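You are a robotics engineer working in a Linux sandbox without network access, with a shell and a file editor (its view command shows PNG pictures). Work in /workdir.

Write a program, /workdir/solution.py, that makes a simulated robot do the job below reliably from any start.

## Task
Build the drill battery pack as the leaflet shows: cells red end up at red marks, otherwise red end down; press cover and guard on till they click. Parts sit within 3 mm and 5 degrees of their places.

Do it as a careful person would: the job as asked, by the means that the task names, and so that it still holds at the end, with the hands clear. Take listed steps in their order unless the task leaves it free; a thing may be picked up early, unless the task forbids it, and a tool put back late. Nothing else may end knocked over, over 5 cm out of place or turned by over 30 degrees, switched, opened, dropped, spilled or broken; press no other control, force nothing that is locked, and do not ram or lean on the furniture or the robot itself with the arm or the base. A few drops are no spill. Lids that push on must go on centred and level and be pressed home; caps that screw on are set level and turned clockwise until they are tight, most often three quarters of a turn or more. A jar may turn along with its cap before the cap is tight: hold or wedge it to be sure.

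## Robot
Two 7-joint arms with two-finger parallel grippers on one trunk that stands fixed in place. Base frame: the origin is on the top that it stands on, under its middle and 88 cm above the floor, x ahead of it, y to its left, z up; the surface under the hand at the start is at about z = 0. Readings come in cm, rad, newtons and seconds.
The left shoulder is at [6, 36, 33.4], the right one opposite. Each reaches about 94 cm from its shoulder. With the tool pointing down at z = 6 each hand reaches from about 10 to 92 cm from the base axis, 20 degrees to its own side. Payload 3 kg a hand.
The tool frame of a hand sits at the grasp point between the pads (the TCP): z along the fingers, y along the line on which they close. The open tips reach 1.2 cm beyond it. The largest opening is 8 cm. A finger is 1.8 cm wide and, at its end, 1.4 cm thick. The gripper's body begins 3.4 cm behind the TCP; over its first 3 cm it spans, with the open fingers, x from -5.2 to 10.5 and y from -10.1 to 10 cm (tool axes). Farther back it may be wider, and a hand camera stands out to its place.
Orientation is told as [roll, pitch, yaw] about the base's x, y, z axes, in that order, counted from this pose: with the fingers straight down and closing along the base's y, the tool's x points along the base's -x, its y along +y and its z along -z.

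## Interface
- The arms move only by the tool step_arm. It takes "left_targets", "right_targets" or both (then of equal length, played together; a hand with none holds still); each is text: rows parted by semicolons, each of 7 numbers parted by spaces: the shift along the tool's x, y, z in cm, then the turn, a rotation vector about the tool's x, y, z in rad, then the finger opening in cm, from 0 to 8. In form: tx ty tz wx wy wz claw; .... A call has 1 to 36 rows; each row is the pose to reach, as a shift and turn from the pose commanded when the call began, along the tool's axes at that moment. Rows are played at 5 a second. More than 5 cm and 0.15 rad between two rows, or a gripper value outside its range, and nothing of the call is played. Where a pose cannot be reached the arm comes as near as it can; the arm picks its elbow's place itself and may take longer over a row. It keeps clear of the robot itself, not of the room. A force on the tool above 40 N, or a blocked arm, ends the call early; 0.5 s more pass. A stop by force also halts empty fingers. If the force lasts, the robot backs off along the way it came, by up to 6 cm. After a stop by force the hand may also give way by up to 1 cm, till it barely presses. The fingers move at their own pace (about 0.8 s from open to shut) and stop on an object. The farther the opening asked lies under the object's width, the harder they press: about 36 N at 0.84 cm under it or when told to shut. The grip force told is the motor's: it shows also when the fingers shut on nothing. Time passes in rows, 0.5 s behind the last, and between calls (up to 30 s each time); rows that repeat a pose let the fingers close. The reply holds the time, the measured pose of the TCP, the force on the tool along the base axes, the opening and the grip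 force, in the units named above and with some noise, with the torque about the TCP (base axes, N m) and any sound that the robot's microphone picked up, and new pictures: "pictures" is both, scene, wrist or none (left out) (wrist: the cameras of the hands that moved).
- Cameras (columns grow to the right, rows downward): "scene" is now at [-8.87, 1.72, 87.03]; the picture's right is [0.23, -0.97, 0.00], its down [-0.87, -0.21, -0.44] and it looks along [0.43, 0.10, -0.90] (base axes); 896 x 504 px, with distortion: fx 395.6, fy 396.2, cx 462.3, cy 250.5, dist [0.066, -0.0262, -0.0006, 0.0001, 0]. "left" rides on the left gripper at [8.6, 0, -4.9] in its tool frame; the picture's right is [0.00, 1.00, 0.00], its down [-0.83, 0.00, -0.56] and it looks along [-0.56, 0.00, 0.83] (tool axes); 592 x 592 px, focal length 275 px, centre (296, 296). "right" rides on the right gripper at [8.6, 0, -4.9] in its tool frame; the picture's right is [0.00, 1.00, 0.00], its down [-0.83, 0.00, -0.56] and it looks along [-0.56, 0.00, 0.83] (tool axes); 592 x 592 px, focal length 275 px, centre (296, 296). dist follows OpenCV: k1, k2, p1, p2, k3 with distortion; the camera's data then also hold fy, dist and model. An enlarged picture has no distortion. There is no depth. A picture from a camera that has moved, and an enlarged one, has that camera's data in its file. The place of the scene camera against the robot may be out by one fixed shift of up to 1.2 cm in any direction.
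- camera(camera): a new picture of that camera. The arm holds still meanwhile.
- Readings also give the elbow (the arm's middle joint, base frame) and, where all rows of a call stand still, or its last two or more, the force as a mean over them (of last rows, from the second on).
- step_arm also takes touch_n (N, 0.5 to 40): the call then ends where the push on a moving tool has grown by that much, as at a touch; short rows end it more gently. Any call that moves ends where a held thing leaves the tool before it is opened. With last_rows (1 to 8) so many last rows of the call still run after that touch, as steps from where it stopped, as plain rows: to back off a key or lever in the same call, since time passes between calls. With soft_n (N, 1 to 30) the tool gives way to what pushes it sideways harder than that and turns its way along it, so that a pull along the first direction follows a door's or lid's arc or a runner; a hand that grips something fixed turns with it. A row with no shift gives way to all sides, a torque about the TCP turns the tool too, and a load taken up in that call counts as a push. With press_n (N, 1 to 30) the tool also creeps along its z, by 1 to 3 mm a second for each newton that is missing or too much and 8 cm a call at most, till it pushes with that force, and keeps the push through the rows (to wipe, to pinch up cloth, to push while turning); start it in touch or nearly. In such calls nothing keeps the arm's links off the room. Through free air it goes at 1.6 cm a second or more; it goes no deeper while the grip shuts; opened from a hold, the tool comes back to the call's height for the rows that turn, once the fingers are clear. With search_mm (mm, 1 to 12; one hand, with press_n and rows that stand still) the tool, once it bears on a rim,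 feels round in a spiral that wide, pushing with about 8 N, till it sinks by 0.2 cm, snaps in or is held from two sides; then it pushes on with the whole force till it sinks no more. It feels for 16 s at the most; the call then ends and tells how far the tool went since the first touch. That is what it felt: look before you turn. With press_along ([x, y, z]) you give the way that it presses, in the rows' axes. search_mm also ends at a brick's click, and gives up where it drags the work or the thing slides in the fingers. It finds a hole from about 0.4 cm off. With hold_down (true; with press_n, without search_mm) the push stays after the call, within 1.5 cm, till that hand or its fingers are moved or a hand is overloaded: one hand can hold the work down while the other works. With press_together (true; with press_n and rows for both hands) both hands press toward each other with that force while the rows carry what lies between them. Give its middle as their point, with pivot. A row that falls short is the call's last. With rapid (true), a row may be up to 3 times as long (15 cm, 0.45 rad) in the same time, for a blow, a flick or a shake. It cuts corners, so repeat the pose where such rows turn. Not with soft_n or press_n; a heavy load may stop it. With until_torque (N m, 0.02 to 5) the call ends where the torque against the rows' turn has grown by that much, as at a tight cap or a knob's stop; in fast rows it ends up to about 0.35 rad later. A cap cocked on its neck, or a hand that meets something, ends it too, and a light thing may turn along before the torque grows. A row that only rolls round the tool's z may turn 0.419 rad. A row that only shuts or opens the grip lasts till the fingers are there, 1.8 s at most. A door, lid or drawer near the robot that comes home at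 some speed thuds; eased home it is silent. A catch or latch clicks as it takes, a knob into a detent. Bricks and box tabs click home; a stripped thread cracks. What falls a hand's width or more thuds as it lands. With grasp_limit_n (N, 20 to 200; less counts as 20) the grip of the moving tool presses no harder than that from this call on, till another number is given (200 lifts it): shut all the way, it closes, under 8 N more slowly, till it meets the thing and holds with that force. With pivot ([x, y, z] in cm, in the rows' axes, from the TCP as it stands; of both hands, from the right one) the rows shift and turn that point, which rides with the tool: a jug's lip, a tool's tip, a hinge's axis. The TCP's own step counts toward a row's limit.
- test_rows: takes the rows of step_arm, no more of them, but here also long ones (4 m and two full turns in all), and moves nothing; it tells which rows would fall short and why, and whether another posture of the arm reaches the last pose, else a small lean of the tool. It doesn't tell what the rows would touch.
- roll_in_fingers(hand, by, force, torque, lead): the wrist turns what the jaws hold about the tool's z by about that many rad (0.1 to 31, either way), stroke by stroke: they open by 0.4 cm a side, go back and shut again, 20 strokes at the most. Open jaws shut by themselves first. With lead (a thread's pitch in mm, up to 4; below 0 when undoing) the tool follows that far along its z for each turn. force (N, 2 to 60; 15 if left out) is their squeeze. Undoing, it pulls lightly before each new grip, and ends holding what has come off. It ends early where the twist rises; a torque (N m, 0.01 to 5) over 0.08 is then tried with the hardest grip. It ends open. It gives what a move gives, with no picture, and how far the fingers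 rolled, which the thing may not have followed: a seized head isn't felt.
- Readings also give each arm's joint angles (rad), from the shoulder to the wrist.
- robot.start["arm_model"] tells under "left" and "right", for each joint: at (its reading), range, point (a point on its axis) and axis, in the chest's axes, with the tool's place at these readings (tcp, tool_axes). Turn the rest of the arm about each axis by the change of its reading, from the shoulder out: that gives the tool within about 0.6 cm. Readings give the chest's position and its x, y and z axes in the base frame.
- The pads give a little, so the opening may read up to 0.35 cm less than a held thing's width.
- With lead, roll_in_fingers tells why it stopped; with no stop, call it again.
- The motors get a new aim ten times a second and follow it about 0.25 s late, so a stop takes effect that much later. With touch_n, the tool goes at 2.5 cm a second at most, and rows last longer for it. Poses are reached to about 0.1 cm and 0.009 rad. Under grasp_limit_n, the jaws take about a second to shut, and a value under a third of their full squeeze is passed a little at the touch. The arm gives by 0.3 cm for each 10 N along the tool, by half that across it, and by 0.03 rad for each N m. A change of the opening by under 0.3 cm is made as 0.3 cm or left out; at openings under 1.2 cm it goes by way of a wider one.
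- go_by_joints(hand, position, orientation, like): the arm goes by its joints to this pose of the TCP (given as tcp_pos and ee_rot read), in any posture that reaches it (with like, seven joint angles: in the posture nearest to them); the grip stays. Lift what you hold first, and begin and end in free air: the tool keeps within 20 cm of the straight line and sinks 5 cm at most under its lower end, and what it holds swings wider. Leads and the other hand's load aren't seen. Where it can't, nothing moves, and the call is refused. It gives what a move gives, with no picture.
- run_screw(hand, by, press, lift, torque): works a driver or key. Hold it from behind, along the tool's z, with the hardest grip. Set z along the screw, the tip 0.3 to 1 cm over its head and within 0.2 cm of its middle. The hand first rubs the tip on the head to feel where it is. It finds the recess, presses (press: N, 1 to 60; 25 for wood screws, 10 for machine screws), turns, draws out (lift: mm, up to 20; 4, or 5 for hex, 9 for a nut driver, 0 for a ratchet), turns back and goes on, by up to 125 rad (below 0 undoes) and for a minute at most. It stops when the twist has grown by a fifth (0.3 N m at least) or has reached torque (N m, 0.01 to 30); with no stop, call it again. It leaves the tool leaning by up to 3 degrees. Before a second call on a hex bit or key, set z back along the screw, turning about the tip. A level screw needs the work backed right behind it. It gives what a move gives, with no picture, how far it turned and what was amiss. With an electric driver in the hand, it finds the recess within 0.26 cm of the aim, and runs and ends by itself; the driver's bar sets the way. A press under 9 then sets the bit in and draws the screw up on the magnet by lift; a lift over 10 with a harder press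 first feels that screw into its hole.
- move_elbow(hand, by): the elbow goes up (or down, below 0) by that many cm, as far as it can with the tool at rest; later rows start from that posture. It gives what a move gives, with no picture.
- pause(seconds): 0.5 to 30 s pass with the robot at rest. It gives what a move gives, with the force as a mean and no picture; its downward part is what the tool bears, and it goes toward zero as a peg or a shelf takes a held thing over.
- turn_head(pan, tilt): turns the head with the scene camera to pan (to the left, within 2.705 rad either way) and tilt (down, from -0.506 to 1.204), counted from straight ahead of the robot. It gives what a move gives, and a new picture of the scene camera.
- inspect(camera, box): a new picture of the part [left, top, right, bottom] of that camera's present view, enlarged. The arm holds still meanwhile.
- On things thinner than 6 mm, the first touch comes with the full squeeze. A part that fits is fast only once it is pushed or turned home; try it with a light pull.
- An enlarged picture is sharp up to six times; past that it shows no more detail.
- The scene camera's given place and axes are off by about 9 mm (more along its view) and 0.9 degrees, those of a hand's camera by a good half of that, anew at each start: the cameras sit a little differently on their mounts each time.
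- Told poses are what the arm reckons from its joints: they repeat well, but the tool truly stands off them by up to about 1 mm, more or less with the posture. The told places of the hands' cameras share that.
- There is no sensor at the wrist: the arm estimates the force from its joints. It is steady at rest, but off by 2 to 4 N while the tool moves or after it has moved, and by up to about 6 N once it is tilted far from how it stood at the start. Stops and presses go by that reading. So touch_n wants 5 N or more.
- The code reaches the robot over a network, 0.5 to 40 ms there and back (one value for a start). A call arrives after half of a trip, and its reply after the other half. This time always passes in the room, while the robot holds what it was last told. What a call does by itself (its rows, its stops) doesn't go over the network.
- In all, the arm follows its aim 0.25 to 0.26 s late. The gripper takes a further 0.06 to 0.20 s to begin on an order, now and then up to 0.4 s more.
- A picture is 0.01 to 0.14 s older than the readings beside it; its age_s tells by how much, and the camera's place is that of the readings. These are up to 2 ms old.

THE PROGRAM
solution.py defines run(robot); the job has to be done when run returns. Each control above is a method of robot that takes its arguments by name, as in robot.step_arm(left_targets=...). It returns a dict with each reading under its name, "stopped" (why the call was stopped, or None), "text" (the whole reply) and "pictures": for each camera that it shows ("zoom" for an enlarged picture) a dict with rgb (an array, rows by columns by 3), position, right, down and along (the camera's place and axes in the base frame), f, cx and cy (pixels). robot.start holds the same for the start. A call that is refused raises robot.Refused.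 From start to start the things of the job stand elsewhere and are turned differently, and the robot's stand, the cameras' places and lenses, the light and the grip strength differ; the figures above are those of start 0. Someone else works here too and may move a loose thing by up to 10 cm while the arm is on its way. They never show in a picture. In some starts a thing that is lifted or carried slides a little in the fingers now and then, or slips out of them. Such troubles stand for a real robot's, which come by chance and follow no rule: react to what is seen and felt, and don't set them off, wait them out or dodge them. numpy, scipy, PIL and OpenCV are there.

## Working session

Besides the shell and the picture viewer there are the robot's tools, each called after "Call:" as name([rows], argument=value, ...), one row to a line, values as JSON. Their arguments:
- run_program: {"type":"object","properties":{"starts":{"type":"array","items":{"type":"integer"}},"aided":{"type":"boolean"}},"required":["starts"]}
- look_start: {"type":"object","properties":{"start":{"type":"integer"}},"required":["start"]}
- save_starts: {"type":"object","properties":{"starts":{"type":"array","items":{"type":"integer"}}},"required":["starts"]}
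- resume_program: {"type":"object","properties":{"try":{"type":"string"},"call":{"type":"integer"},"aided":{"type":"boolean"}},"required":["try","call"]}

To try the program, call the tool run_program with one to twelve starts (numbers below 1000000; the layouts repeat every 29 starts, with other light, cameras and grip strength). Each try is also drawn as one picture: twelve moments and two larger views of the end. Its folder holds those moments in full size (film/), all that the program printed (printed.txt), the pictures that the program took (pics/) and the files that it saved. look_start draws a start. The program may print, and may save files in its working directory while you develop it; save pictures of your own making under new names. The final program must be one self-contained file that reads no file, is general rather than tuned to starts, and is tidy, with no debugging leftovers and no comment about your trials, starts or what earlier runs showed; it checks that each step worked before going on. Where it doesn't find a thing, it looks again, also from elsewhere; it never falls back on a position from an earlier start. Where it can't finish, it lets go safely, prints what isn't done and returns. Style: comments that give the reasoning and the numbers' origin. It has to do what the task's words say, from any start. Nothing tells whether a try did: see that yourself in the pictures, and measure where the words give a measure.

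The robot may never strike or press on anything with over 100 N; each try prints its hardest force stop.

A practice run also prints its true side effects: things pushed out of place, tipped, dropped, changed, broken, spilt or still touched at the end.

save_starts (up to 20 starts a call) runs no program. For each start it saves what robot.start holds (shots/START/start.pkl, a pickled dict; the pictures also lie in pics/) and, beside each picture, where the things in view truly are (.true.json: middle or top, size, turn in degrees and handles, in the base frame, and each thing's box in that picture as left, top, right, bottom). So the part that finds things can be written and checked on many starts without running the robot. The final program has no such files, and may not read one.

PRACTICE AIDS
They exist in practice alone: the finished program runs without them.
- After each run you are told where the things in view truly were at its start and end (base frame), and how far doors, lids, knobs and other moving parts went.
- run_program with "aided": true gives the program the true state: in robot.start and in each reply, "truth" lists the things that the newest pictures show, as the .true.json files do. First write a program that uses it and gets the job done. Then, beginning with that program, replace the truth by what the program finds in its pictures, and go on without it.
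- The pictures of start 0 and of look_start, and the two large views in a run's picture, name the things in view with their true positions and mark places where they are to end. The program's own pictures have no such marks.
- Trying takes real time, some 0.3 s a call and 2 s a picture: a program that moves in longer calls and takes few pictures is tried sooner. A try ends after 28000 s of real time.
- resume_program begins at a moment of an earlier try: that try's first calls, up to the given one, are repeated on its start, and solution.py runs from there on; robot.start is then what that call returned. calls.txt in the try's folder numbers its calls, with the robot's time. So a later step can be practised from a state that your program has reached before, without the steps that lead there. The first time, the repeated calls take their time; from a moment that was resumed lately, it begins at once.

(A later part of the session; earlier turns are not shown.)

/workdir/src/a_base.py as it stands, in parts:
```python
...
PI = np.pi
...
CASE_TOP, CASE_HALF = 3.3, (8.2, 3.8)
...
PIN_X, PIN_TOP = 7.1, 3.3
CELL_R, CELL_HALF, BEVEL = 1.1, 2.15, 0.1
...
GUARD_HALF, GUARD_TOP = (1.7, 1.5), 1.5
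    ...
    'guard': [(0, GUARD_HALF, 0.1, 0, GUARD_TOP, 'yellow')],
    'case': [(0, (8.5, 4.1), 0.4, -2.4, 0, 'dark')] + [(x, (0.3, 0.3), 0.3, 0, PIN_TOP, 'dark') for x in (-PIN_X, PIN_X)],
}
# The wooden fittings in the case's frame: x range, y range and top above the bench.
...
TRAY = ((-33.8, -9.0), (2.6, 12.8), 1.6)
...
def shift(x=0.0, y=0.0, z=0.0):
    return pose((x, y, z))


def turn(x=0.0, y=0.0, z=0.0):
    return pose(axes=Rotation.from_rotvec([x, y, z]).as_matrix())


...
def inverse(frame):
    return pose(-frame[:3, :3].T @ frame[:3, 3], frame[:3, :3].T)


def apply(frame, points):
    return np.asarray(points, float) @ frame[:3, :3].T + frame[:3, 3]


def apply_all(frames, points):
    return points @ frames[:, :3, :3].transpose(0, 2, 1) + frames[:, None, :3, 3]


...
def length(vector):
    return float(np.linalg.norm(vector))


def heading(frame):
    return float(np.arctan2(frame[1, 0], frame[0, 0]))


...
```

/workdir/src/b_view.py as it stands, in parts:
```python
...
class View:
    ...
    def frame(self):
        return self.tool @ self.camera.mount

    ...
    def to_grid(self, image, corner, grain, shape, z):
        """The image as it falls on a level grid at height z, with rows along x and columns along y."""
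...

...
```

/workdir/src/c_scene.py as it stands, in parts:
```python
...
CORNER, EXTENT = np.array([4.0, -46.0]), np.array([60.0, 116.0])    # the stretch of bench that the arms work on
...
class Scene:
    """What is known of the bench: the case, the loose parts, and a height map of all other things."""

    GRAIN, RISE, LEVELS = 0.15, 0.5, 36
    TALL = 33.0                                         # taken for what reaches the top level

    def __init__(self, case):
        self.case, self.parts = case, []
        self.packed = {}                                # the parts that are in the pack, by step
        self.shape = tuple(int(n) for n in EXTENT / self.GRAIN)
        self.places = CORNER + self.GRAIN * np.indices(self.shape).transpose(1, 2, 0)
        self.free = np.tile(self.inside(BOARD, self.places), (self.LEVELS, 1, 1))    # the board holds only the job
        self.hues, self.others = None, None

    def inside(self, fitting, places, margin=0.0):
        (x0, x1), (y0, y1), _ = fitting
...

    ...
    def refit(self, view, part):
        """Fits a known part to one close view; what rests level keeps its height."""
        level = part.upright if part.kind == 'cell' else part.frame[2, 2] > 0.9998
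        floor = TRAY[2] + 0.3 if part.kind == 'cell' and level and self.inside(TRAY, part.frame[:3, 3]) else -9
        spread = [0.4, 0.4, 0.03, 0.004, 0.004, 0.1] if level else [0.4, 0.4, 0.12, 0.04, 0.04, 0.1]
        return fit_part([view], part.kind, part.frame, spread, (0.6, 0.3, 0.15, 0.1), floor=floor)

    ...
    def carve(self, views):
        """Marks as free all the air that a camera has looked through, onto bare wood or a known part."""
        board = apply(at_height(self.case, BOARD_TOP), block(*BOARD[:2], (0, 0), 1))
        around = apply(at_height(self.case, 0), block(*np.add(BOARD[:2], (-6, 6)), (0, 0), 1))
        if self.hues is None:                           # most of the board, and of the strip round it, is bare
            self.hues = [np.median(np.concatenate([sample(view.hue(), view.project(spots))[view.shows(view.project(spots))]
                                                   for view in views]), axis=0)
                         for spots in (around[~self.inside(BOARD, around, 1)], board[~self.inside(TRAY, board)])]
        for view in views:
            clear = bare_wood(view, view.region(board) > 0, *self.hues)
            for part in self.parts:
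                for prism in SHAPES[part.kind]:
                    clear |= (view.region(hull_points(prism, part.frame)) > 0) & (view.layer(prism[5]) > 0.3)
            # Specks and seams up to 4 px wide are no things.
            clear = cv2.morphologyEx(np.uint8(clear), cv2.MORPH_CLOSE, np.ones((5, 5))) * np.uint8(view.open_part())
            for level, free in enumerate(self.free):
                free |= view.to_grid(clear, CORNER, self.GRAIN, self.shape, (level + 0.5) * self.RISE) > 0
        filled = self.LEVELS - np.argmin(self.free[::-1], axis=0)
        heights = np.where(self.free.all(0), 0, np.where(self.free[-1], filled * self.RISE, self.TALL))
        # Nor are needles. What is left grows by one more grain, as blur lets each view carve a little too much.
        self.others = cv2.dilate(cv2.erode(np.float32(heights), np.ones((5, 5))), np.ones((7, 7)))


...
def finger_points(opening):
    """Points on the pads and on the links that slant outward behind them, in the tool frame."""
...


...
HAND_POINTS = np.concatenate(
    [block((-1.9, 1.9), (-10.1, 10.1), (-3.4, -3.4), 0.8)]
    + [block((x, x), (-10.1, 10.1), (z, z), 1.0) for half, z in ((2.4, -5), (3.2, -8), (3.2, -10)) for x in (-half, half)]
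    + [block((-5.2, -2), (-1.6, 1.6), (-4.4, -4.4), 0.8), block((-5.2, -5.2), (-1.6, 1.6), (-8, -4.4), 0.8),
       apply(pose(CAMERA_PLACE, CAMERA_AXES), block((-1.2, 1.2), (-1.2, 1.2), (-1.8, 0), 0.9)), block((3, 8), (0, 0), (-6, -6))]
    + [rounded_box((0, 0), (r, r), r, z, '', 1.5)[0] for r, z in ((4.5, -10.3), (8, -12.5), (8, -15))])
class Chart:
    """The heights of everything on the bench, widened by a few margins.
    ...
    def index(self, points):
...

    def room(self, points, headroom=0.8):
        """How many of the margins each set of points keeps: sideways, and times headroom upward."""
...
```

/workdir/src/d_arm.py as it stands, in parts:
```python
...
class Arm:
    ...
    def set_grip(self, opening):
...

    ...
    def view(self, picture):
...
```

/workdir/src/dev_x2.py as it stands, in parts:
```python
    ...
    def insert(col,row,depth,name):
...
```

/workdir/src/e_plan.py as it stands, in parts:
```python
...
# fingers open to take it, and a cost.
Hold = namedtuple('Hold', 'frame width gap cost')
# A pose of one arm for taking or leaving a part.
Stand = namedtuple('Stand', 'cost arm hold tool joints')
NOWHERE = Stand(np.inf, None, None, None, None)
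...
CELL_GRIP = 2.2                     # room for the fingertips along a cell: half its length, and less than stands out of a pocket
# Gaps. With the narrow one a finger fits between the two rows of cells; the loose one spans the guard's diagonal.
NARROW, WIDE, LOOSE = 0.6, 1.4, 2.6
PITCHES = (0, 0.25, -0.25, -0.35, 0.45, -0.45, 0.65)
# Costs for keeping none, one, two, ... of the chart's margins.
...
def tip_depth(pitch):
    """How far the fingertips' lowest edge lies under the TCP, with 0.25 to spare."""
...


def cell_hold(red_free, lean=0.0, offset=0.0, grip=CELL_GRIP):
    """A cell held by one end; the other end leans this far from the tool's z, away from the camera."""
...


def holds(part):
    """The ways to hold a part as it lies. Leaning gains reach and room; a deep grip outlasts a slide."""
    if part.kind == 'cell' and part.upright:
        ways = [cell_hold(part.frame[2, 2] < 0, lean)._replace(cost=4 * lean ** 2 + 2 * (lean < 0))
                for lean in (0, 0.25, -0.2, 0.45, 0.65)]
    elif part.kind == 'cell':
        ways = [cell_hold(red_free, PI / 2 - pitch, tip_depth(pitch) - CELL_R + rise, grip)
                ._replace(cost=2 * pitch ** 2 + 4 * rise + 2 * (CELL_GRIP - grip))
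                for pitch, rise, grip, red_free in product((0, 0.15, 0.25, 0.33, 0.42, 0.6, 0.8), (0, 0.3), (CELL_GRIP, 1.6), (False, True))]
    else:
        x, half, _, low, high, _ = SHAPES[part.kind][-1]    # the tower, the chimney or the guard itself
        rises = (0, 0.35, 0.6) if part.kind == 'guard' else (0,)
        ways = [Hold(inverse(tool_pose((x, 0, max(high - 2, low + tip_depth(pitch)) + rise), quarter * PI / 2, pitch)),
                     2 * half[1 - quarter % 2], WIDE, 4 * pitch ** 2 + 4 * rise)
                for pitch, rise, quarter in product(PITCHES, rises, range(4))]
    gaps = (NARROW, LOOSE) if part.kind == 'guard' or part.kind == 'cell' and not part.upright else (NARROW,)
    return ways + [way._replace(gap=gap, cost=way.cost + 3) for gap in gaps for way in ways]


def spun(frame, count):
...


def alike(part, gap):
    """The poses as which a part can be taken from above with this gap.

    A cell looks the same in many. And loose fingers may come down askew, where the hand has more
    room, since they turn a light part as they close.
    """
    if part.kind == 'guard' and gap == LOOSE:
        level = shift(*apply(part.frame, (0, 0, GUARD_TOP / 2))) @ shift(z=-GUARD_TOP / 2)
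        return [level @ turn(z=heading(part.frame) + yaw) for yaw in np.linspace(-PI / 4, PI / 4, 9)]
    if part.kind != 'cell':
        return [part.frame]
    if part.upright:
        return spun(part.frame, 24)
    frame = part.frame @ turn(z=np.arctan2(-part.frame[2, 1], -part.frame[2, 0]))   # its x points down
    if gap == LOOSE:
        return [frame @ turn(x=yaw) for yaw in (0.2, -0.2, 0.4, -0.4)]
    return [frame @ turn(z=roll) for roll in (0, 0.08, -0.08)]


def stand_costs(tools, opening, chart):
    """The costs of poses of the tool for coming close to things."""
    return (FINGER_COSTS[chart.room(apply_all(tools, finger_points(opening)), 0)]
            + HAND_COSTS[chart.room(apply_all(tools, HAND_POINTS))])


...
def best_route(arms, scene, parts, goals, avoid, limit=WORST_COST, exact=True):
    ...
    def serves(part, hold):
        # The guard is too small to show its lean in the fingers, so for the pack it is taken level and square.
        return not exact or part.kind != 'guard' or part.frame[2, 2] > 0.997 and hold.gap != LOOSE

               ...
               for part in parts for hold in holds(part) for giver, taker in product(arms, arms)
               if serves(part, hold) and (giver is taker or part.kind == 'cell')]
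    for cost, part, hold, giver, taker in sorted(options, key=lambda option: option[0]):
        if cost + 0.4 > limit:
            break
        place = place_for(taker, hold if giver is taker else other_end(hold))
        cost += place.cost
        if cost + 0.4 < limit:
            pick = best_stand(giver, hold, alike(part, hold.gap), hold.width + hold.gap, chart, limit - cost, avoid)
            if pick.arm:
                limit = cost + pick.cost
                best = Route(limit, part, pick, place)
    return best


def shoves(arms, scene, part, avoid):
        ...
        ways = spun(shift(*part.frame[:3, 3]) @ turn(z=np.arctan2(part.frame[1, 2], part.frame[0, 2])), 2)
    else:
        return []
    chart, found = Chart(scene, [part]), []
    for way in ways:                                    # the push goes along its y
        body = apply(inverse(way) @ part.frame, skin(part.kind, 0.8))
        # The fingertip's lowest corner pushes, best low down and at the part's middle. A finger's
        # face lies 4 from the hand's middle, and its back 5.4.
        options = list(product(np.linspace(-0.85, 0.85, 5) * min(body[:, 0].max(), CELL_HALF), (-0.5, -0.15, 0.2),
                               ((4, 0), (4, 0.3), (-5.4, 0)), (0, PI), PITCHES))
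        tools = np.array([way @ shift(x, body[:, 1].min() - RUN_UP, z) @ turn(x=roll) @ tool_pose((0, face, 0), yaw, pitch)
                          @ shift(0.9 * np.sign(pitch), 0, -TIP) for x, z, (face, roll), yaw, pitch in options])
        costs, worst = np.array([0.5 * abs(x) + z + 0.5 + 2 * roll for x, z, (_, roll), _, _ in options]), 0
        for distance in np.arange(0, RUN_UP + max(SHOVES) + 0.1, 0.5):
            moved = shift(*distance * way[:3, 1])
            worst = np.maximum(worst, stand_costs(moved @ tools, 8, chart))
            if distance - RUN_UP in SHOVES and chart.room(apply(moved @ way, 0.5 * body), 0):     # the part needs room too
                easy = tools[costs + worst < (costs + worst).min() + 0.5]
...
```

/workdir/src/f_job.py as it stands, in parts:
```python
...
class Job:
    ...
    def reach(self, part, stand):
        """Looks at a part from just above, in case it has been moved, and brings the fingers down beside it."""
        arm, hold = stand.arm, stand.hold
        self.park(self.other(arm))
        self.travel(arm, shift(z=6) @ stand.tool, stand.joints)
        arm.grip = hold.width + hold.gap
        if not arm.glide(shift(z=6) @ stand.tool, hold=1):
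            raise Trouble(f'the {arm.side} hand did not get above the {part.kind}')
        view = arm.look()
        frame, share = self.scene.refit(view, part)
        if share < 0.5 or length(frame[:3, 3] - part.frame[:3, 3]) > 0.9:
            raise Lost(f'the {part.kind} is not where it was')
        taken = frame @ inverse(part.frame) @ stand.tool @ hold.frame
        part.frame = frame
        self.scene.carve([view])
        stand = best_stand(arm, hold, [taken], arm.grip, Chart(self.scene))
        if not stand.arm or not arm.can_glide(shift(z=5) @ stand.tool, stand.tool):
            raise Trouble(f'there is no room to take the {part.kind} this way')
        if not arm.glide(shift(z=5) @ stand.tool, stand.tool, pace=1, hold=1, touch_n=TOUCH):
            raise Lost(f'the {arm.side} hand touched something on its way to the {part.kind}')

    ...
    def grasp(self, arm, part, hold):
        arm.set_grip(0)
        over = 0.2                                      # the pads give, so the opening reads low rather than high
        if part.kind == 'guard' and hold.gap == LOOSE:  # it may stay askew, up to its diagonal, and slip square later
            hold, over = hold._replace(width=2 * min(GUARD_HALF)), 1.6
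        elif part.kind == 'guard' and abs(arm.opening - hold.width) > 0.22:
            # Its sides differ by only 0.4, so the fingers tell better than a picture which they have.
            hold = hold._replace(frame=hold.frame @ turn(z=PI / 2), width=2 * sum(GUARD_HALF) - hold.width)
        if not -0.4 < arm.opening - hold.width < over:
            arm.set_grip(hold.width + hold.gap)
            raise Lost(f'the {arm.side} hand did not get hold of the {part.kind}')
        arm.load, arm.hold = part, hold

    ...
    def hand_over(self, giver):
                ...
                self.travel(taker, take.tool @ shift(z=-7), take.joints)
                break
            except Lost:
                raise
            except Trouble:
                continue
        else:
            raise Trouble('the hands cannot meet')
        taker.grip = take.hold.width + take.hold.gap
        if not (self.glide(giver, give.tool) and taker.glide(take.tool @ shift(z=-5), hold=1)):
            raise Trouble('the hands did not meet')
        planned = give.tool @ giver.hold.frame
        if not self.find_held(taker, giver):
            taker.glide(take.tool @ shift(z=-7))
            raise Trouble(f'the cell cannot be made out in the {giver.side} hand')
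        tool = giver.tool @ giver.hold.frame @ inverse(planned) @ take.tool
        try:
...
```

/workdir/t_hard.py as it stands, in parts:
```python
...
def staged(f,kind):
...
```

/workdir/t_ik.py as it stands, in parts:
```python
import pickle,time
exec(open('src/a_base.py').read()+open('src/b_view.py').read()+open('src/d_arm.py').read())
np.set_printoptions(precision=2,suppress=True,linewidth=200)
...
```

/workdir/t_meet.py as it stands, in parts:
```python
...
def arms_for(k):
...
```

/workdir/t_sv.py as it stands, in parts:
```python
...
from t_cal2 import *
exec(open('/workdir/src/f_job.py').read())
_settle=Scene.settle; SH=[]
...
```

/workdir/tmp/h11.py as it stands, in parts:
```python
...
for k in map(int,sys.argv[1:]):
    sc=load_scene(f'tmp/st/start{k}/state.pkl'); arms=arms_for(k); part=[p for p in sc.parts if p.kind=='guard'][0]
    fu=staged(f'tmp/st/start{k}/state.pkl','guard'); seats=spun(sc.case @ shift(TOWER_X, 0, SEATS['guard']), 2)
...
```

Call:
run_program(starts=[60,84])

```text
start 60: the program ran to its end; ended at 142 s after 74 calls; force stops 0; side effects: none; picture: runs/024_start60/film.png
truly, at the start (base frame, cm): pack cell middle [28.9, 45.4, 3.1], turned -98.0 degrees; pack cell middle [32.3, 39.6, 3.1], turned 90.0 degrees; pack cell middle [32.3, 34.4, 3.1], turned -90.0 degrees; pack cell middle [32.3, 29.2, 3.1], turned -90.0 degrees; pack cell middle [32.3, 24.0, 3.1], turned 90.0 degrees; pack cell middle [47.0, 45.9, 1.1], turned 90.0 degrees; pack cell middle [42.6, 37.9, 3.1], turned -40.0 degrees; pack cell middle [38.5, 34.4, 3.1], turned 90.0 degrees; pack cell middle [38.5, 29.2, 3.1], turned 90.0 degrees; pack cell middle [46.0, 14.9, 1.1], turned 89.0 degrees; link plate middle [22.2,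 -9.1, 3.2], turned -164.0 degrees; pack cover middle [37.4, -9.2, 4.5], turned -90.0 degrees; contact guard middle [23.9, 41.4, 1.7], turned 108.0 degrees; tire inflator plug middle [69.7, 15.0, 20.0], turned -90.0 degrees; tire inflator air chuck middle [54.0, 2.0, 14.3], turned -90.0 degrees; ball pressurizer cap middle [65.0, 37.0, 22.8], turned 90.0 degrees
truly, at the end (base frame, cm): pack cell middle [28.9, 45.4, 3.1], turned -98.0 degrees; pack cell middle [32.3, 39.6, 3.1], turned 90.0 degrees; pack cell middle [32.3, 34.4, 3.1], turned -90.0 degrees; pack cell middle [32.3, 29.2, 3.1], turned -90.0 degrees; pack cell middle [32.3, 24.0, 3.1], turned 90.0 degrees; pack cell middle [47.0, 45.9, 1.1], turned 90.0 degrees; pack cell middle [42.6, 37.9, 3.1], turned -40.0 degrees; pack cell middle [38.5, 34.4, 3.1], turned 90.0 degrees; pack cell middle [38.5, 29.2, 3.1], turned 90.0 degrees; pack cell middle [46.1, 17.2, 1.1], turned 50.0 degrees; link plate middle [22.2, -9.1, 3.2], turned -164.0 degrees; pack cover middle [37.4, -9.2, 4.5], turned -90.0 degrees; contact guard middle [23.9, 41.4, 1.7], turned 108.0 degrees; arbor press lever middle [59.9, -37.3, 35.0], turned to -0.0 degrees (shut 0.0, open 110.0); hydraulic press ram middle [57.0, 72.0, 26.8], slid to 0.0 (shut 0.0, open 7.0); bench vise moving jaw middle [34.0, -73.4, 8.7], slid to 0.0 (shut -4.0, open 5.9)
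truly, parts that move: tire inflator start button slides from 0 (shut) to 4 (open) mm: -0 at the start, -0 to -0 on the way, -0 at the end; tire inflator pressure dial turns from 0 (shut) to 120 (open) degrees: 0 at the start, 0 to 0 on the way, 0 at the end; hydraulic press ram slides from 0 (shut) to 70 (open) mm: 0 at the start, 0 to 0 on the way, 0 at the end; arbor press lever turns from 0 (shut) to 110 (open) degrees: -0 at the start, -0 to -0 on the way, -0 at the end; bench vise moving jaw slides from -40 (shut) to 59 (open) mm: 0 at the start, 0 to 0 on the way, 0 at the end

start 84: the program ran to its end; ended at 188 s after 100 calls; force stops 0; side effects: none; picture: runs/024_start84/film.png
truly, at the start (base frame, cm): pack cell middle [32.3, 44.8, 3.1], turned -90.0 degrees; pack cell middle [32.3, 39.6, 3.1], turned 90.0 degrees; pack cell middle [32.3, 34.4, 3.1], turned -90.0 degrees; pack cell middle [32.3, 29.2, 3.1], turned -90.0 degrees; pack cell middle [32.3, 24.0, 3.1], turned 90.0 degrees; pack cell middle [42.9, 45.3, 3.1], turned -130.0 degrees; pack cell middle [44.3, 35.6, 2.2], turned -136.0 degrees; pack cell middle [38.5, 34.4, 3.1], turned 90.0 degrees; pack cell middle [38.5, 29.2, 3.1], turned 90.0 degrees; pack cell middle [45.3, 15.3, 1.1], turned -86.0 degrees; link plate middle [21.9, -6.7, 3.2], turned -153.0 degrees; pack cover middle [37.4, -17.1, 4.5], turned 101.0 degrees; contact guard middle [23.5, 26.4, 1.7], turned 68.0 degrees; tire inflator plug middle [69.7, 15.0, 20.0], turned -90.0 degrees; tire inflator air chuck middle [54.0, 2.0, 14.3], turned -90.0 degrees; tire inflator middle [53.8, 10.0, 8.2], turned -90.0 degrees
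truly, at the end (base frame, cm): pack cell middle [32.3, 44.8, 3.1], turned -90.0 degrees; pack cell middle [32.3, 39.6, 3.1], turned 90.0 degrees; pack cell middle [32.3, 34.4, 3.1], turned -90.0 degrees; pack cell middle [32.3, 29.2, 3.1], turned -90.0 degrees; pack cell middle [32.3, 24.0, 3.1], turned 90.0 degrees; pack cell middle [42.9, 45.3, 3.1], turned -130.0 degrees; pack cell middle [44.3, 35.6, 2.2], turned -136.0 degrees; pack cell middle [38.5, 34.4, 3.1], turned 90.0 degrees; pack cell middle [38.5, 29.2, 3.1], turned 90.0 degrees; pack cell middle [46.0, 13.3, 1.1], turned -49.0 degrees; link plate middle [21.9, -6.7, 3.2], turned -153.0 degrees; pack cover middle [37.4, -17.1, 4.5], turned 101.0 degrees; contact guard middle [23.5, 26.4, 1.7], turned 68.0 degrees; arbor press lever middle [59.9, -37.3, 35.0], turned to -0.0 degrees (shut 0.0, open 110.0); hydraulic press ram middle [57.0, 72.0, 26.8], slid to 0.0 (shut 0.0, open 7.0); bench vise moving jaw middle [34.0, -73.4, 8.7], slid to 0.0 (shut -4.0, open 5.9)
truly, parts that move: tire inflator pressure dial turns from 0 (shut) to 120 (open) degrees: 0 at the start, 0 to 0 on the way, 0 at the end; tire inflator start button slides from 0 (shut) to 4 (open) mm: -0 at the start, -0 to -0 on the way, -0 at the end; hydraulic press ram slides from 0 (shut) to 70 (open) mm: 0 at the start, 0 to 0 on the way, 0 at the end; arbor press lever turns from 0 (shut) to 110 (open) degrees: -0 at the start, -0 to -0 on the way, -0 at the end; bench vise moving jaw slides from -40 (shut) to 59 (open) mm: 0 at the start, 0 to 0 on the way, 0 at the end
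```

```bash
cd /workdir && for k in 60 84; do awk '/ found/{f=1} f' runs/024_start$k/log.txt | grep -v 'go_b\|camera\|inspect' | cut -c1-330; echo; done
```

```text
 found True [('co', 37.4, -9.2, 1.0), ('pl', 22.2, -9.1, 1.0), ('gu', 23.9, 41.4, 1.0), ('ce', 28.9, 45.4, 1.0), ('ce', 47.0, 45.9, 0.0), ('ce', 42.6, 37.9, 1.0), ('ce', 32.3, 29.2, 1.0), ('ce', 32.3, 34.4, 1.0), ('ce', 32.4, 24.0, -1.0), ('ce', 38.5, 29.2, -1.0), ('ce', 32.3, 39.6, -1.0), ('ce', 38.5, 34.4, -1.0), ('ce', 46.0, 
STEP (-2, 1) after call 40 cpu 14
 SHOVE cell [46.005 14.945  1.098] r c4.7 tilt0.54 yaw-9 [44.485 16.748  3.886] [0.01  0.955 0.296] [0.038 3.5   0.   ]
  #42 72.2 step r [44.48 16.69  9.89] o7.99 F [-1.1, 0.8, -0.3] q [ 1.5  0.7 -0.5  2.1  0.2 -0.   1. ]  
  refit 0.74 [-0.212  0.025  0.236] [0.018 0.036 0.003]
  #45 75.5 step r [44.43 16.78  4.18] o7.99 F [-2.7, 1.0, 0.8] q [ 1.4  0.8 -0.4  2.1  0.3 -0.1  1. ] {'touch_n': 8} 
  #46 79.4 step r [44.48 20.78  4.19] o7.99 F [0.2, -2.5, -1.2] q [ 1.4  0.8 -0.4  1.9  0.3  0.   1. ] {'touch_n': 8} 
  #47 81.3 step r [44.45 19.8  10.18] o7.99 F [-1.0, -0.3, -1.7] q [ 1.5  0.7 -0.5  2.   0.3  0.1  1. ]  
 route 9.5 cell [45.8 18.5  1.3] [ 1.   -0.03 -0.04] r c3.7 tilt0.38 yaw-2 gap 1.4 -> l c0.0 tilt0.00 yaw-0
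  #48 85.0 step r [44.41 19.79 15.93] o7.99 F [-1.3, 0.7, -1.5] q [ 1.6  0.6 -0.6  2.   0.2  0.2  1. ]  
  #50 88.2 step r [44.3  18.53  8.  ] o3.56 F [0.5, -2.2, -0.7] q [ 1.   0.7  0.   1.8 -0.7  0.5  1.6]  
  refit 0.20 [ 0.033 -0.033  0.032] [0.122 0.024 0.005]
 TROUBLE the cell is not where it was
  #52 90.0 step r [44.23 18.48 30.02] o3.56 F [-1.7, 0.8, -1.6] q [ 0.9  0.3  0.2  1.8 -0.5  0.9  1.3]  
  cells [0.0, 0.0, 0.0, 0.0, 0.0, 0.0, 0.0, 0.0, 0.0, 0.0, 0.0, 0.0, 0.0, 0.0, 0.0, 0.0, 0.0, 0.0, 0.0, 0.0] 0
  #55 93.3 step r [33.76 12.98 40.03] o3.56 F [-0.5, -1.8, -3.7] q [ 0.9  0.2 -0.1  1.6  0.5  1.7  0.8]  
 found True [('co', 37.4, -9.2, 1.0), ('pl', 22.2, -9.1, 1.0), ('gu', 23.9, 41.5, 1.0), ('ce', 42.6, 38.0, 1.0), ('ce', 47.0, 45.9, -0.0), ('ce', 28.9, 45.5, 1.0), ('ce', 32.3, 29.3, 1.0), ('ce', 38.6, 29.3, -1.0), ('ce', 32.3, 34.5, 1.0), ('ce', 38.6, 34.5, -1.0), ('ce', 32.4, 24.0, -1.0), ('ce', 32.3, 39.7, -1.0), ('ce', 46.1,
STEP (-2, 1) after call 65 cpu 26
 route 19.0 cell [46.1 17.2  1.1] [ 0.76 -0.64 -0.  ] l c8.9 tilt0.42 yaw-17 gap 2.6 -> r c0.0 tilt0.00 yaw-0
  #70 129.5 step l [44.67 17.67  8.  ] o4.79 F [1.5, 0.8, 1.2] q [ 2.1  1.  -1.2  2.6  2.   0.6 -1.1]  
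  refit 0.77 [-0.247  0.06   0.16 ] [-0.003  0.008  0.002]
 TROUBLE there is no room to take the cell this way
STEP (-2, 1) after call 71 cpu 29
 TROUBLE no hand can take the cell
  #72 133.9 step l [44.58 17.71 22.01] o4.79 F [1.5, 0.0, 1.2] q [ 2.4  0.9 -1.8  2.7  1.4  0.7 -0.8]  

 found True [('co', 37.4, -17.1, 1.0), ('pl', 21.9, -6.7, 1.0), ('gu', 23.5, 26.4, 1.0), ('ce', 42.8, 45.3, 1.0), ('ce', 44.3, 35.6, 1.0), ('ce', 32.2, 44.8, 1.0), ('ce', 32.3, 29.2, 1.0), ('ce', 32.3, 34.4, 1.0), ('ce', 32.3, 24.0, -1.0), ('ce', 38.4, 34.4, -1.0), ('ce', 32.2, 39.6, -1.0), ('ce', 38.5, 29.2, -1.0), ('ce', 45.3,
STEP (-2, 1) after call 40 cpu 13
 SHOVE cell [45.262 15.308  1.146] r c5.5 tilt0.54 yaw11 [43.83  13.435  3.934] [-0.056  0.954 -0.296] [ 0.205 -3.494  0.   ]
  #42 72.0 step r [43.85 13.4   9.93] o8.00 F [-0.2, -0.2, 0.8] q [ 1.1  0.6 -0.1  1.9 -0.7  0.8  1.5]  
  refit 0.68 [-0.111 -0.107  0.147] [-0.008  0.041 -0.002]
  #45 75.3 step r [43.82 13.26  4.12] o8.00 F [-1.4, -0.2, 0.9] q [ 1.1  0.7 -0.1  1.9 -0.7  0.7  1.5] {'touch_n': 8} 
  #46 79.4 step r [44.1   9.32  4.17] o8.00 F [-1.1, 1.8, 1.1] q [ 1.1  0.6 -0.1  2.  -0.8  0.6  1.5] {'touch_n': 8} 
  #47 81.8 step r [44.   10.32 10.12] o8.00 F [-1.4, 0.3, -0.9] q [ 1.1  0.5 -0.1  2.  -0.7  0.7  1.4]  
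 route 10.8 cell [45.4 11.7  1.3] [ 1.    0.07 -0.04] r c3.8 tilt0.38 yaw4 gap 1.4 -> l c0.0 tilt0.00 yaw-0
  #48 85.9 step r [44.01 10.29 30.03] o8.00 F [0.5, -1.3, -0.4] q [ 1.   0.2 -0.   2.  -0.6  1.1  1.2]  
  #50 89.4 step r [43.86 11.56  8.26] o3.59 F [0.2, -0.2, 1.2] q [ 1.2  0.5 -0.3  2.1 -0.5  0.3  1.4]  
  refit 0.13 [ 0.44  -0.022  0.065] [0.046 0.034 0.002]
 TROUBLE the cell is not where it was
  #52 91.7 step r [43.89 11.53 40.03] o3.59 F [0.4, -0.1, 0.6] q [ 1.1  0.  -0.2  1.9 -0.4  1.   1.1]  
  cells [0.0, 0.0, 0.0, 0.0, 0.0, 0.0, 0.0, 0.0, 0.0, 0.0, 0.0, 0.0, 0.0, 0.0, 0.0, 0.0, 0.01, 0.0, 0.0, 0.0] 0
 found False [('co', 37.4, -17.1, 1.0), ('pl', 21.9, -6.7, 1.0), ('gu', 23.4, 26.5, 1.0), ('ce', 42.8, 45.4, 1.0), ('ce', 44.2, 35.7, 1.0), ('ce', 32.2, 44.9, 1.0), ('ce', 32.2, 29.2, 1.0), ('ce', 32.2, 34.4, 1.0), ('ce', 38.4, 29.2, -1.0), ('ce', 38.4, 34.5, -1.0), ('ce', 32.2, 24.0, -1.0), ('ce', 32.2, 39.6, -1.0)]
 found True [('co', 37.4, -17.1, 1.0), ('pl', 21.9, -6.7, 1.0), ('gu', 23.4, 26.4, 1.0), ('ce', 44.3, 35.6, 1.0), ('ce', 32.2, 44.8, 1.0), ('ce', 42.8, 45.3, 1.0), ('ce', 32.2, 29.2, 1.0), ('ce', 32.2, 34.4, 1.0), ('ce', 38.4, 34.5, -1.0), ('ce', 38.4, 29.2, -1.0), ('ce', 32.2, 24.0, -1.0), ('ce', 45.9, 13.3, 0.0), ('ce', 32.2, 
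STEP (-2, 1) after call 74 cpu 31
 TROUBLE no hand can take the cell
  cells [0.0, 0.0, 0.0, 0.0, 0.0, 0.0, 0.0, 0.0, 0.0, 0.0, 0.0, 0.0, 0.0, 0.0, 0.01, 0.0, 0.0, 0.0, 0.0, 0.0] 0
  #79 143.7 step r [33.71 13.   40.02] o3.59 F [0.5, 0.2, -0.7] q [ 0.9  0.2 -0.1  1.6  0.5  1.7  0.9]  
 found False [('co', 37.4, -17.1, 1.0), ('pl', 21.9, -6.7, 1.0), ('gu', 23.4, 26.5, 1.0), ('ce', 44.3, 35.7, 1.0), ('ce', 42.8, 45.4, 1.0), ('ce', 32.2, 29.3, 1.0), ('ce', 32.2, 34.5, 1.0), ('ce', 32.2, 44.9, 1.0), ('ce', 38.4, 34.5, -1.0), ('ce', 38.4, 29.2, -1.0), ('ce', 32.2, 24.0, -1.0), ('ce', 32.2, 39.6, -1.0)]
 found True [('co', 37.4, -17.1, 1.0), ('pl', 21.9, -6.7, 1.0), ('gu', 23.4, 26.4, 1.0), ('ce', 44.3, 35.6, 1.0), ('ce', 42.8, 45.4, 1.0), ('ce', 32.2, 44.8, 1.0), ('ce', 32.3, 29.2, 1.0), ('ce', 32.2, 34.4, 1.0), ('ce', 38.4, 34.5, -1.0), ('ce', 32.2, 39.6, -1.0), ('ce', 38.4, 29.2, -1.0), ('ce', 45.9, 13.3, 0.0), ('ce', 32.2, 
STEP (-2, 1) after call 99 cpu 43
 TROUBLE no hand can take the cell
```

```bash
cd /workdir
mkdir -p tmp/st/start60 tmp/st/start84; cp runs/024_start60/state040.pkl tmp/st/start60/state.pkl; cp runs/024_start84/state040.pkl tmp/st/start84/state.pkl
cat > tmp/h12.py <<'E'
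import sys; sys.path.insert(0,'/workdir')
from t_hard import *
for k,near in ((60,(46,14.9)),(84,(45.3,15.2))):
    sc=staged(f'tmp/st/start{k}/state.pkl','cell'); ch=Chart(sc); arms=arms_for(k)
    xs=np.arange(45,49,0.45)
    print(k%29,'  x:',' '.join('%4.1f'%x for x in xs))
    for y in np.arange(17.6,13,-.45): print('y %5.1f'%y,' '.join('%4.1f'%sc.others.reshape(-1)[ch.index(np.array([x,y,0]))] for x in xs))
    part=min([p for p in sc.parts if p.kind=='cell'],key=lambda p:length(p.frame[:2,3]-near))
    fr=alike(part,WIDE)[0]
    for side in (0,2.3,-2.3):
      out=[]
      for pitch,rise,grip,red in product(np.arange(.25,.5,.02),(0,.15,.3),(2.2,1.9,1.6),(0,1)):
        h=cell_hold(red,PI/2-pitch,tip_depth(pitch)-CELL_R+rise,grip); T=(fr@shift(y=side)@inverse(h.frame))[None]
        P=apply_all(T,HAND_POINTS)[0]; g=P[:,2]-ch.layers[0][ch.index(P)]; j=g.argmin()
        f=ch.room(apply_all(T,finger_points(8 if side else 3.6)),0)[0]
        if f: out.append((g[j],grip,pitch,rise,f,ch.room(P[None])[0],T[0,:3,3].round(1),P[j].round(1)))
      for grip in (2.2,1.9,1.6):
        o=sorted([e for e in out if e[1]==grip],key=lambda e:-e[0])[:1]
        for e in o: print(' side',side,'g %.2f grip %.1f pitch %.2f rise %.2f f%d h%d'%e[:6],*e[6:])
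E
python tmp/h12.py
```

```text
2   x: 45.0 45.5 45.9 46.4 46.8 47.3 47.7 48.2 48.6
y  17.6  0.0  0.0  0.0  0.0  0.0  0.0  0.0  6.0 12.0
y  17.2  0.0  0.0  0.0  0.0  0.0  0.0  0.0  7.0 13.0
y  16.7  0.0  0.0  0.0  6.5  6.5  6.5  6.5  8.5 13.5
y  16.3  0.0  0.0  0.0  7.5  7.5  7.5  7.5  8.5 13.5
y  15.8  0.0  0.0  0.0  7.5  8.0  8.0  8.0  8.5 13.5
y  15.4  0.0  0.0  0.0  7.5  8.0  8.0  8.0  9.5 13.5
y  14.9  0.0  0.0  0.0  7.5  8.0  8.0  8.0 10.0 13.5
y  14.5  0.0  0.0  0.0  7.0  7.0  7.5  7.5 11.5 13.5
y  14.0  0.0  0.0  0.0  0.0  6.5  6.5  6.5 11.5 13.5
y  13.6  0.0  0.0  0.0  0.0  0.0  0.0  0.0  0.0 14.0
y  13.1  0.0  0.0  0.0  0.0  0.0  0.0  0.0  0.0 15.5
 side 0 g -0.10 grip 2.2 pitch 0.45 rise 0.30 f2 h0 [44.5 15.   2. ] [46.5 15.7  7.9]
 side 0 g 0.18 grip 1.9 pitch 0.43 rise 0.30 f2 h0 [44.2 15.   2. ] [47.1 14.9  8.2]
 side 0 g -0.02 grip 1.6 pitch 0.39 rise 0.30 f2 h0 [43.9 15.   2. ] [31.9 13.9  3.3]
 side 2.3 g -0.10 grip 2.2 pitch 0.45 rise 0.30 f2 h0 [44.5 17.3  2. ] [46.5 15.6  7.9]
 side 2.3 g 0.18 grip 1.9 pitch 0.43 rise 0.30 f2 h0 [44.2 17.3  2. ] [47.1 15.6  8.2]
 side 2.3 g -0.02 grip 1.6 pitch 0.39 rise 0.30 f2 h0 [43.9 17.3  2. ] [31.9 16.2  3.3]
 side -2.3 g 0.45 grip 2.2 pitch 0.41 rise 0.30 f2 h1 [44.5 12.7  2. ] [33.2 11.6  2.5]
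 side -2.3 g 0.55 grip 1.9 pitch 0.39 rise 0.30 f2 h1 [44.2 12.7  2. ] [47.3 14.2  8. ]
 side -2.3 g 0.40 grip 1.6 pitch 0.35 rise 0.30 f2 h2 [43.9 12.7  2. ] [47.3 14.2  7.9]
26   x: 45.0 45.5 45.9 46.4 46.8 47.3 47.7 48.2 48.6
y  17.6  0.0  0.0  0.0  0.0  0.0  0.0  0.0  0.0 16.5
y  17.2  0.0  0.0  0.0  0.0  0.0  0.0  0.0  0.0 33.0
y  16.7  0.0  0.0  0.0  7.0  7.0  7.0  6.5 17.5 33.0
y  16.3  0.0  0.0  0.0  7.5  7.5  7.5  7.5 17.5 33.0
y  15.8  0.0  0.0  0.0  7.5  7.5  7.5  7.5 17.0 33.0
y  15.4  0.0  0.0  0.0  7.5  7.5  7.5  7.5 16.5 33.0
y  14.9  0.0  0.0  0.0  7.5  7.5  7.5  7.5  7.5 33.0
y  14.5  0.0  0.0  0.0  0.0  0.0  7.5  7.5  7.0 33.0
y  14.0  0.0  0.0  0.0  0.0  0.0  0.0  0.0  4.5 33.0
y  13.6  0.0  0.0  0.0  0.0  0.0  0.0  0.0  9.5 33.0
y  13.1  0.0  0.0  0.0  0.0  0.0  0.0  0.0 33.0 33.0
 side 0 g 0.23 grip 2.2 pitch 0.37 rise 0.30 f1 h1 [43.8 15.2  2. ] [31.9 13.3  3.5]
 side -2.3 g 0.23 grip 2.2 pitch 0.37 rise 0.30 f1 h1 [43.9 12.9  2. ] [32.1 11.   3.5]
```

```bash
cd /workdir && python - <<'E'
p='src/a_base.py'; s=open(p).read()
s=s.replace("""    'case': [(0, (8.5, 4.1), 0.4, -2.4, 0, 'dark')] + [(x, (0.3, 0.3), 0.3, 0, PIN_TOP, 'dark') for x in (-PIN_X, PIN_X)],
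""","""    'case': [(0, (8.5, 4.1), 0.4, -2.4, -1.1, 'dark'), (0, CASE_HALF, 0.4, -1.1, 0, 'dark')]
            + [(x, (0.3, 0.3), 0.3, 0, PIN_TOP, 'dark') for x in (-PIN_X, PIN_X)],
""")
open(p,'w').write(s)
p='src/c_scene.py'; s=open(p).read()
s=s.replace("""    GRAIN, RISE, LEVELS = 0.15, 0.5, 36
""","""    GRAIN = 0.15
    LEVELS = np.r_[0.25:10:0.25, 10:18.1:1]             # close together where the hand passes
""")
s=s.replace("(self.LEVELS, 1, 1))","(len(self.LEVELS), 1, 1))")
s=s.replace("""            for level, free in enumerate(self.free):
                free |= view.to_grid(clear, CORNER, self.GRAIN, self.shape, (level + 0.5) * self.RISE) > 0
        filled = self.LEVELS - np.argmin(self.free[::-1], axis=0)
        heights = np.where(self.free.all(0), 0, np.where(self.free[-1], filled * self.RISE, self.TALL))
""","""            for z, free in zip(self.LEVELS, self.free):
                free |= view.to_grid(clear, CORNER, self.GRAIN, self.shape, z) > 0
        tops = np.r_[self.TALL, self.LEVELS[:0:-1]]     # by the highest level that is filled, counted from above
        heights = np.where(self.free.all(0), 0, tops[np.argmin(self.free[::-1], axis=0)])
""")
s=s.replace("""        level = part.upright if part.kind == 'cell' else part.frame[2, 2] > 0.9998
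        floor = TRAY[2] + 0.3 if part.kind == 'cell' and level and self.inside(TRAY, part.frame[:3, 3]) else -9
""","""        standing = part.kind == 'cell' and part.upright
        level = standing or abs(part.frame[2, 2] - (part.kind != 'cell')) < (0.03 if part.kind == 'cell' else 0.0002)
        floor = TRAY[2] + 0.3 if standing and self.inside(TRAY, part.frame[:3, 3]) else -9
""")
open(p,'w').write(s)
p='src/e_plan.py'; s=open(p).read()
s=s.replace("""# Gaps. With the narrow one a finger fits between the two rows of cells; the loose one spans the guard's diagonal.
NARROW, WIDE, LOOSE = 0.6, 1.4, 2.6
""","""# Gaps. With the narrow one a finger fits between the two rows of cells, the loose one spans the
# guard's diagonal, and the full one opens the hand all the way.
NARROW, WIDE, LOOSE, FULL = 0.6, 1.4, 2.6, 8
""")
s=s.replace("""Hold = namedtuple('Hold', 'frame width gap cost')
""","""Hold = namedtuple('Hold', 'frame width gap cost')
Hold.opening = property(lambda hold: min(hold.width + hold.gap, 8))
""")
s=s.replace("product((0, 0.15, 0.25, 0.33, 0.42, 0.6, 0.8), (0, 0.3), (CELL_GRIP, 1.6), (False, True))]",
 "product((0, 0.15, 0.25, 0.32, 0.36, 0.4, 0.44, 0.6, 0.8), (0, 0.3),\n                                                           (CELL_GRIP, 1.9, 1.6), (False, True))]")
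s=s.replace("""    gaps = (NARROW, LOOSE) if part.kind == 'guard' or part.kind == 'cell' and not part.upright else (NARROW,)
    return ways + [way._replace(gap=gap, cost=way.cost + 3) for gap in gaps for way in ways]
""","""    extra = {NARROW: 3, LOOSE: 3, FULL: 4} if part.kind == 'guard' or part.kind == 'cell' and not part.upright else {NARROW: 3}
    return ways + [way._replace(gap=gap, cost=way.cost + cost) for gap, cost in extra.items() for way in ways]
""")
a=s.index("def alike("); b=s.index("def stand_costs(")
s=s[:a]+'''def alike(part, gap):
    """The poses as which a part can be taken from above with this gap.

    A cell looks the same in many. And fingers that are wide apart may come down askew or off to
    one side, where the hand has more room, since they turn and sweep a light part as they close.
    """
    if part.kind == 'guard' and gap >= LOOSE:
        level = shift(*apply(part.frame, (0, 0, GUARD_TOP / 2))) @ shift(z=-GUARD_TOP / 2)
        offsets = [(1.5, 0), (-1.5, 0), (0, 1.5), (0, -1.5)] if gap == FULL else [(0, 0)]
        return [level @ turn(z=heading(part.frame) + yaw) @ shift(*offset)
                for yaw in np.linspace(-PI / 4, PI / 4, 9) for offset in offsets]
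    if part.kind != 'cell':
        return [part.frame]
    if part.upright:
        return spun(part.frame, 24)
    frame = part.frame @ turn(z=np.arctan2(-part.frame[2, 1], -part.frame[2, 0]))   # its x points down
    if gap == FULL:
        return [frame @ shift(y=side) for side in (2.4, -2.4)]
    if gap == LOOSE:
        return [frame @ turn(x=yaw) for yaw in (0.2, -0.2, 0.4, -0.4)]
    return [frame @ turn(z=roll) for roll in (0, 0.08, -0.08)]


'''+s[b:]
s=s.replace("alike(part, hold.gap), hold.width + hold.gap, chart","alike(part, hold.gap), hold.opening, chart").replace("hold.gap != LOOSE","hold.gap < LOOSE")
s=s.replace("np.linspace(-0.85, 0.85, 5) * min(body[:, 0].max(), CELL_HALF), (-0.5, -0.15, 0.2),\n                               ((4, 0)","(0, 0.8, -0.8), (-0.5, -0.15, 0.2), ((4, 0)")
open(p,'w').write(s)
p='src/f_job.py'; s=open(p).read()
s=s.replace("arm.grip = hold.width + hold.gap","arm.grip = hold.opening").replace("arm.set_grip(hold.width + hold.gap)","arm.set_grip(hold.opening)").replace("take.hold.width + take.hold.gap","take.hold.opening").replace("hold.gap == LOOSE","hold.gap >= LOOSE")
open(p,'w').write(s)
E
cat t_carve.py t_sv.py; grep -n "def scene_of" -A12 t_*.py | head -40; ls tmp/st/start2 runs/024_start60 | head -30
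```

```text
from t_why import *
for f in sorted(glob.glob('tmp/st/*/state.pkl')):
    k=int(f.split('start')[1].split('/')[0]); st=pickle.load(open(f,'rb'))
    vs=[unpk(e) for e in pickle.load(open(sorted(glob.glob(f'/workdir/runs/02*_start{k}/views*.pkl'))[0],'rb'))]
    sc=Scene(st['arms'][0]['case']); sc.parts=[Part(*p) for p in st['parts']]
    for v in vs: 
        a=min(st['arms'],key=lambda a:np.abs(a['mount']-v.camera.mount).sum()); v.camera.mount=a['mount']
    sc.carve(vs); st['others']=sc.others; st['free']=np.packbits(sc.free); pickle.dump(st,open(f,'wb'))
# replays surveys offline through Job.survey; saves tmp/st/start<K>/state.pkl
from t_cal2 import *
exec(open('/workdir/src/f_job.py').read())
_settle=Scene.settle; SH=[]
def settle(s,views,kind,guess):
    r=_settle(s,views,kind,guess); SH.append((kind[:2],round(r[1],2))); return r
Scene.settle=settle
def replay(d):
    k=int(d.split('start')[1]); r=Rb(); r.start=pickle.load(open(f'shots/{k%29}/start.pkl','rb')); job=Job(r); vs=run_views(d); t0=time.time()
    first=[]
    for arm in job.arms:
        f=f'{d}/pics/000_{arm.side}.json'; p=json.load(open(f)); p['rgb']=np.array(Image.open(f[:-4]+'png').convert('RGB'))
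        axes=Rotation.from_matrix(np.array([p['right'],p['down'],p['along']]).T).as_matrix()@CAMERA_AXES.T
        first.append(View(p,pose(p['position']-axes@CAMERA_PLACE,axes),8,arm.camera))
        def look(points=None,arm=arm):
            v=vs.pop(0); assert v.side==arm.side[0]; v.camera=arm.camera; return v
        arm.look=look
    job.visit=lambda *a:True; SH.clear()
    views=first+job.calibrate(job.left)+job.calibrate(job.right)
    job.scene=Scene(job.right.case); ok=job.find_parts(views,[])
    print(k,k%29,ok,[round((heading(a.case)+PI/2)*1e3,1) for a in job.arms],' '.join('%s%.2f'%(a if a!='ce' else '',b) for a,b in SH),'%.0fs'%(time.time()-t0),flush=True)
    st=dict(arms=[dict(mount=a.camera.mount, balance=a.camera.balance, case=a.case, parked=a.parked) for a in job.arms], red_up=job.red_up, hues=job.scene.hues, others=job.scene.others,
              parts=[(p.kind, p.frame) for p in job.scene.parts], done={}, free=np.packbits(job.scene.free))
    os.makedirs(f'tmp/st/start{k}',exist_ok=True); pickle.dump(st,open(f'tmp/st/start{k}/state.pkl','wb'))
    return job,views
if __name__=='__main__':
    for d in sys.argv[1:]: replay(d)
t_meet.py:5:def scene_of(f):
t_meet.py-6-    st=pickle.load(open(f,'rb')); sc=Scene(st['arms'][0]['case']); sc.others=st['others']; sc.parts=[Part(*p) for p in st['parts']]; sc.packed={k:Part(*p) for k,p in st['done'].items()}; return sc
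t_meet.py-7-if __name__=='__main__':
t_meet.py-8-  R,L=arms_for(17); sc=scene_of('runs/016_start17/state039.pkl')
t_meet.py-9-  print(L.low,L.high,R.low,R.high)
t_meet.py-10-  L.hold=cell_hold(False); L.aim=tool_pose((41.8,43.5,4.7),np.radians(-106))
t_meet.py-11-  hub=tool_pose((34,16.2,38)); q0=L.posture(hub)
t_meet.py-12-  for g,t in meetings(L,R,Chart(sc))[:8]:
t_meet.py-13-    path=np.linspace(q0,g.joints,20); T=L.forward(path)[0]
t_meet.py-14-    print('%.1f %.1f'%(g.cost,t.cost),g.joints.round(1),t.joints.round(1),'x',g.tool[:3,0].round(1),'z',g.tool[:3,2].round(1),'minz %.1f'%T[:,2,3].min(),Rotation.from_matrix(g.tool[:3,:3]@DOWN).as_euler('xyz').round(2))
runs/024_start60:
calls.txt
film
film.png
log.txt
pics
printed.txt
solution.py
state040.pkl
state065.pkl
state071.pkl
views040.pkl
views065.pkl

tmp/st/start2:
state.pkl
```

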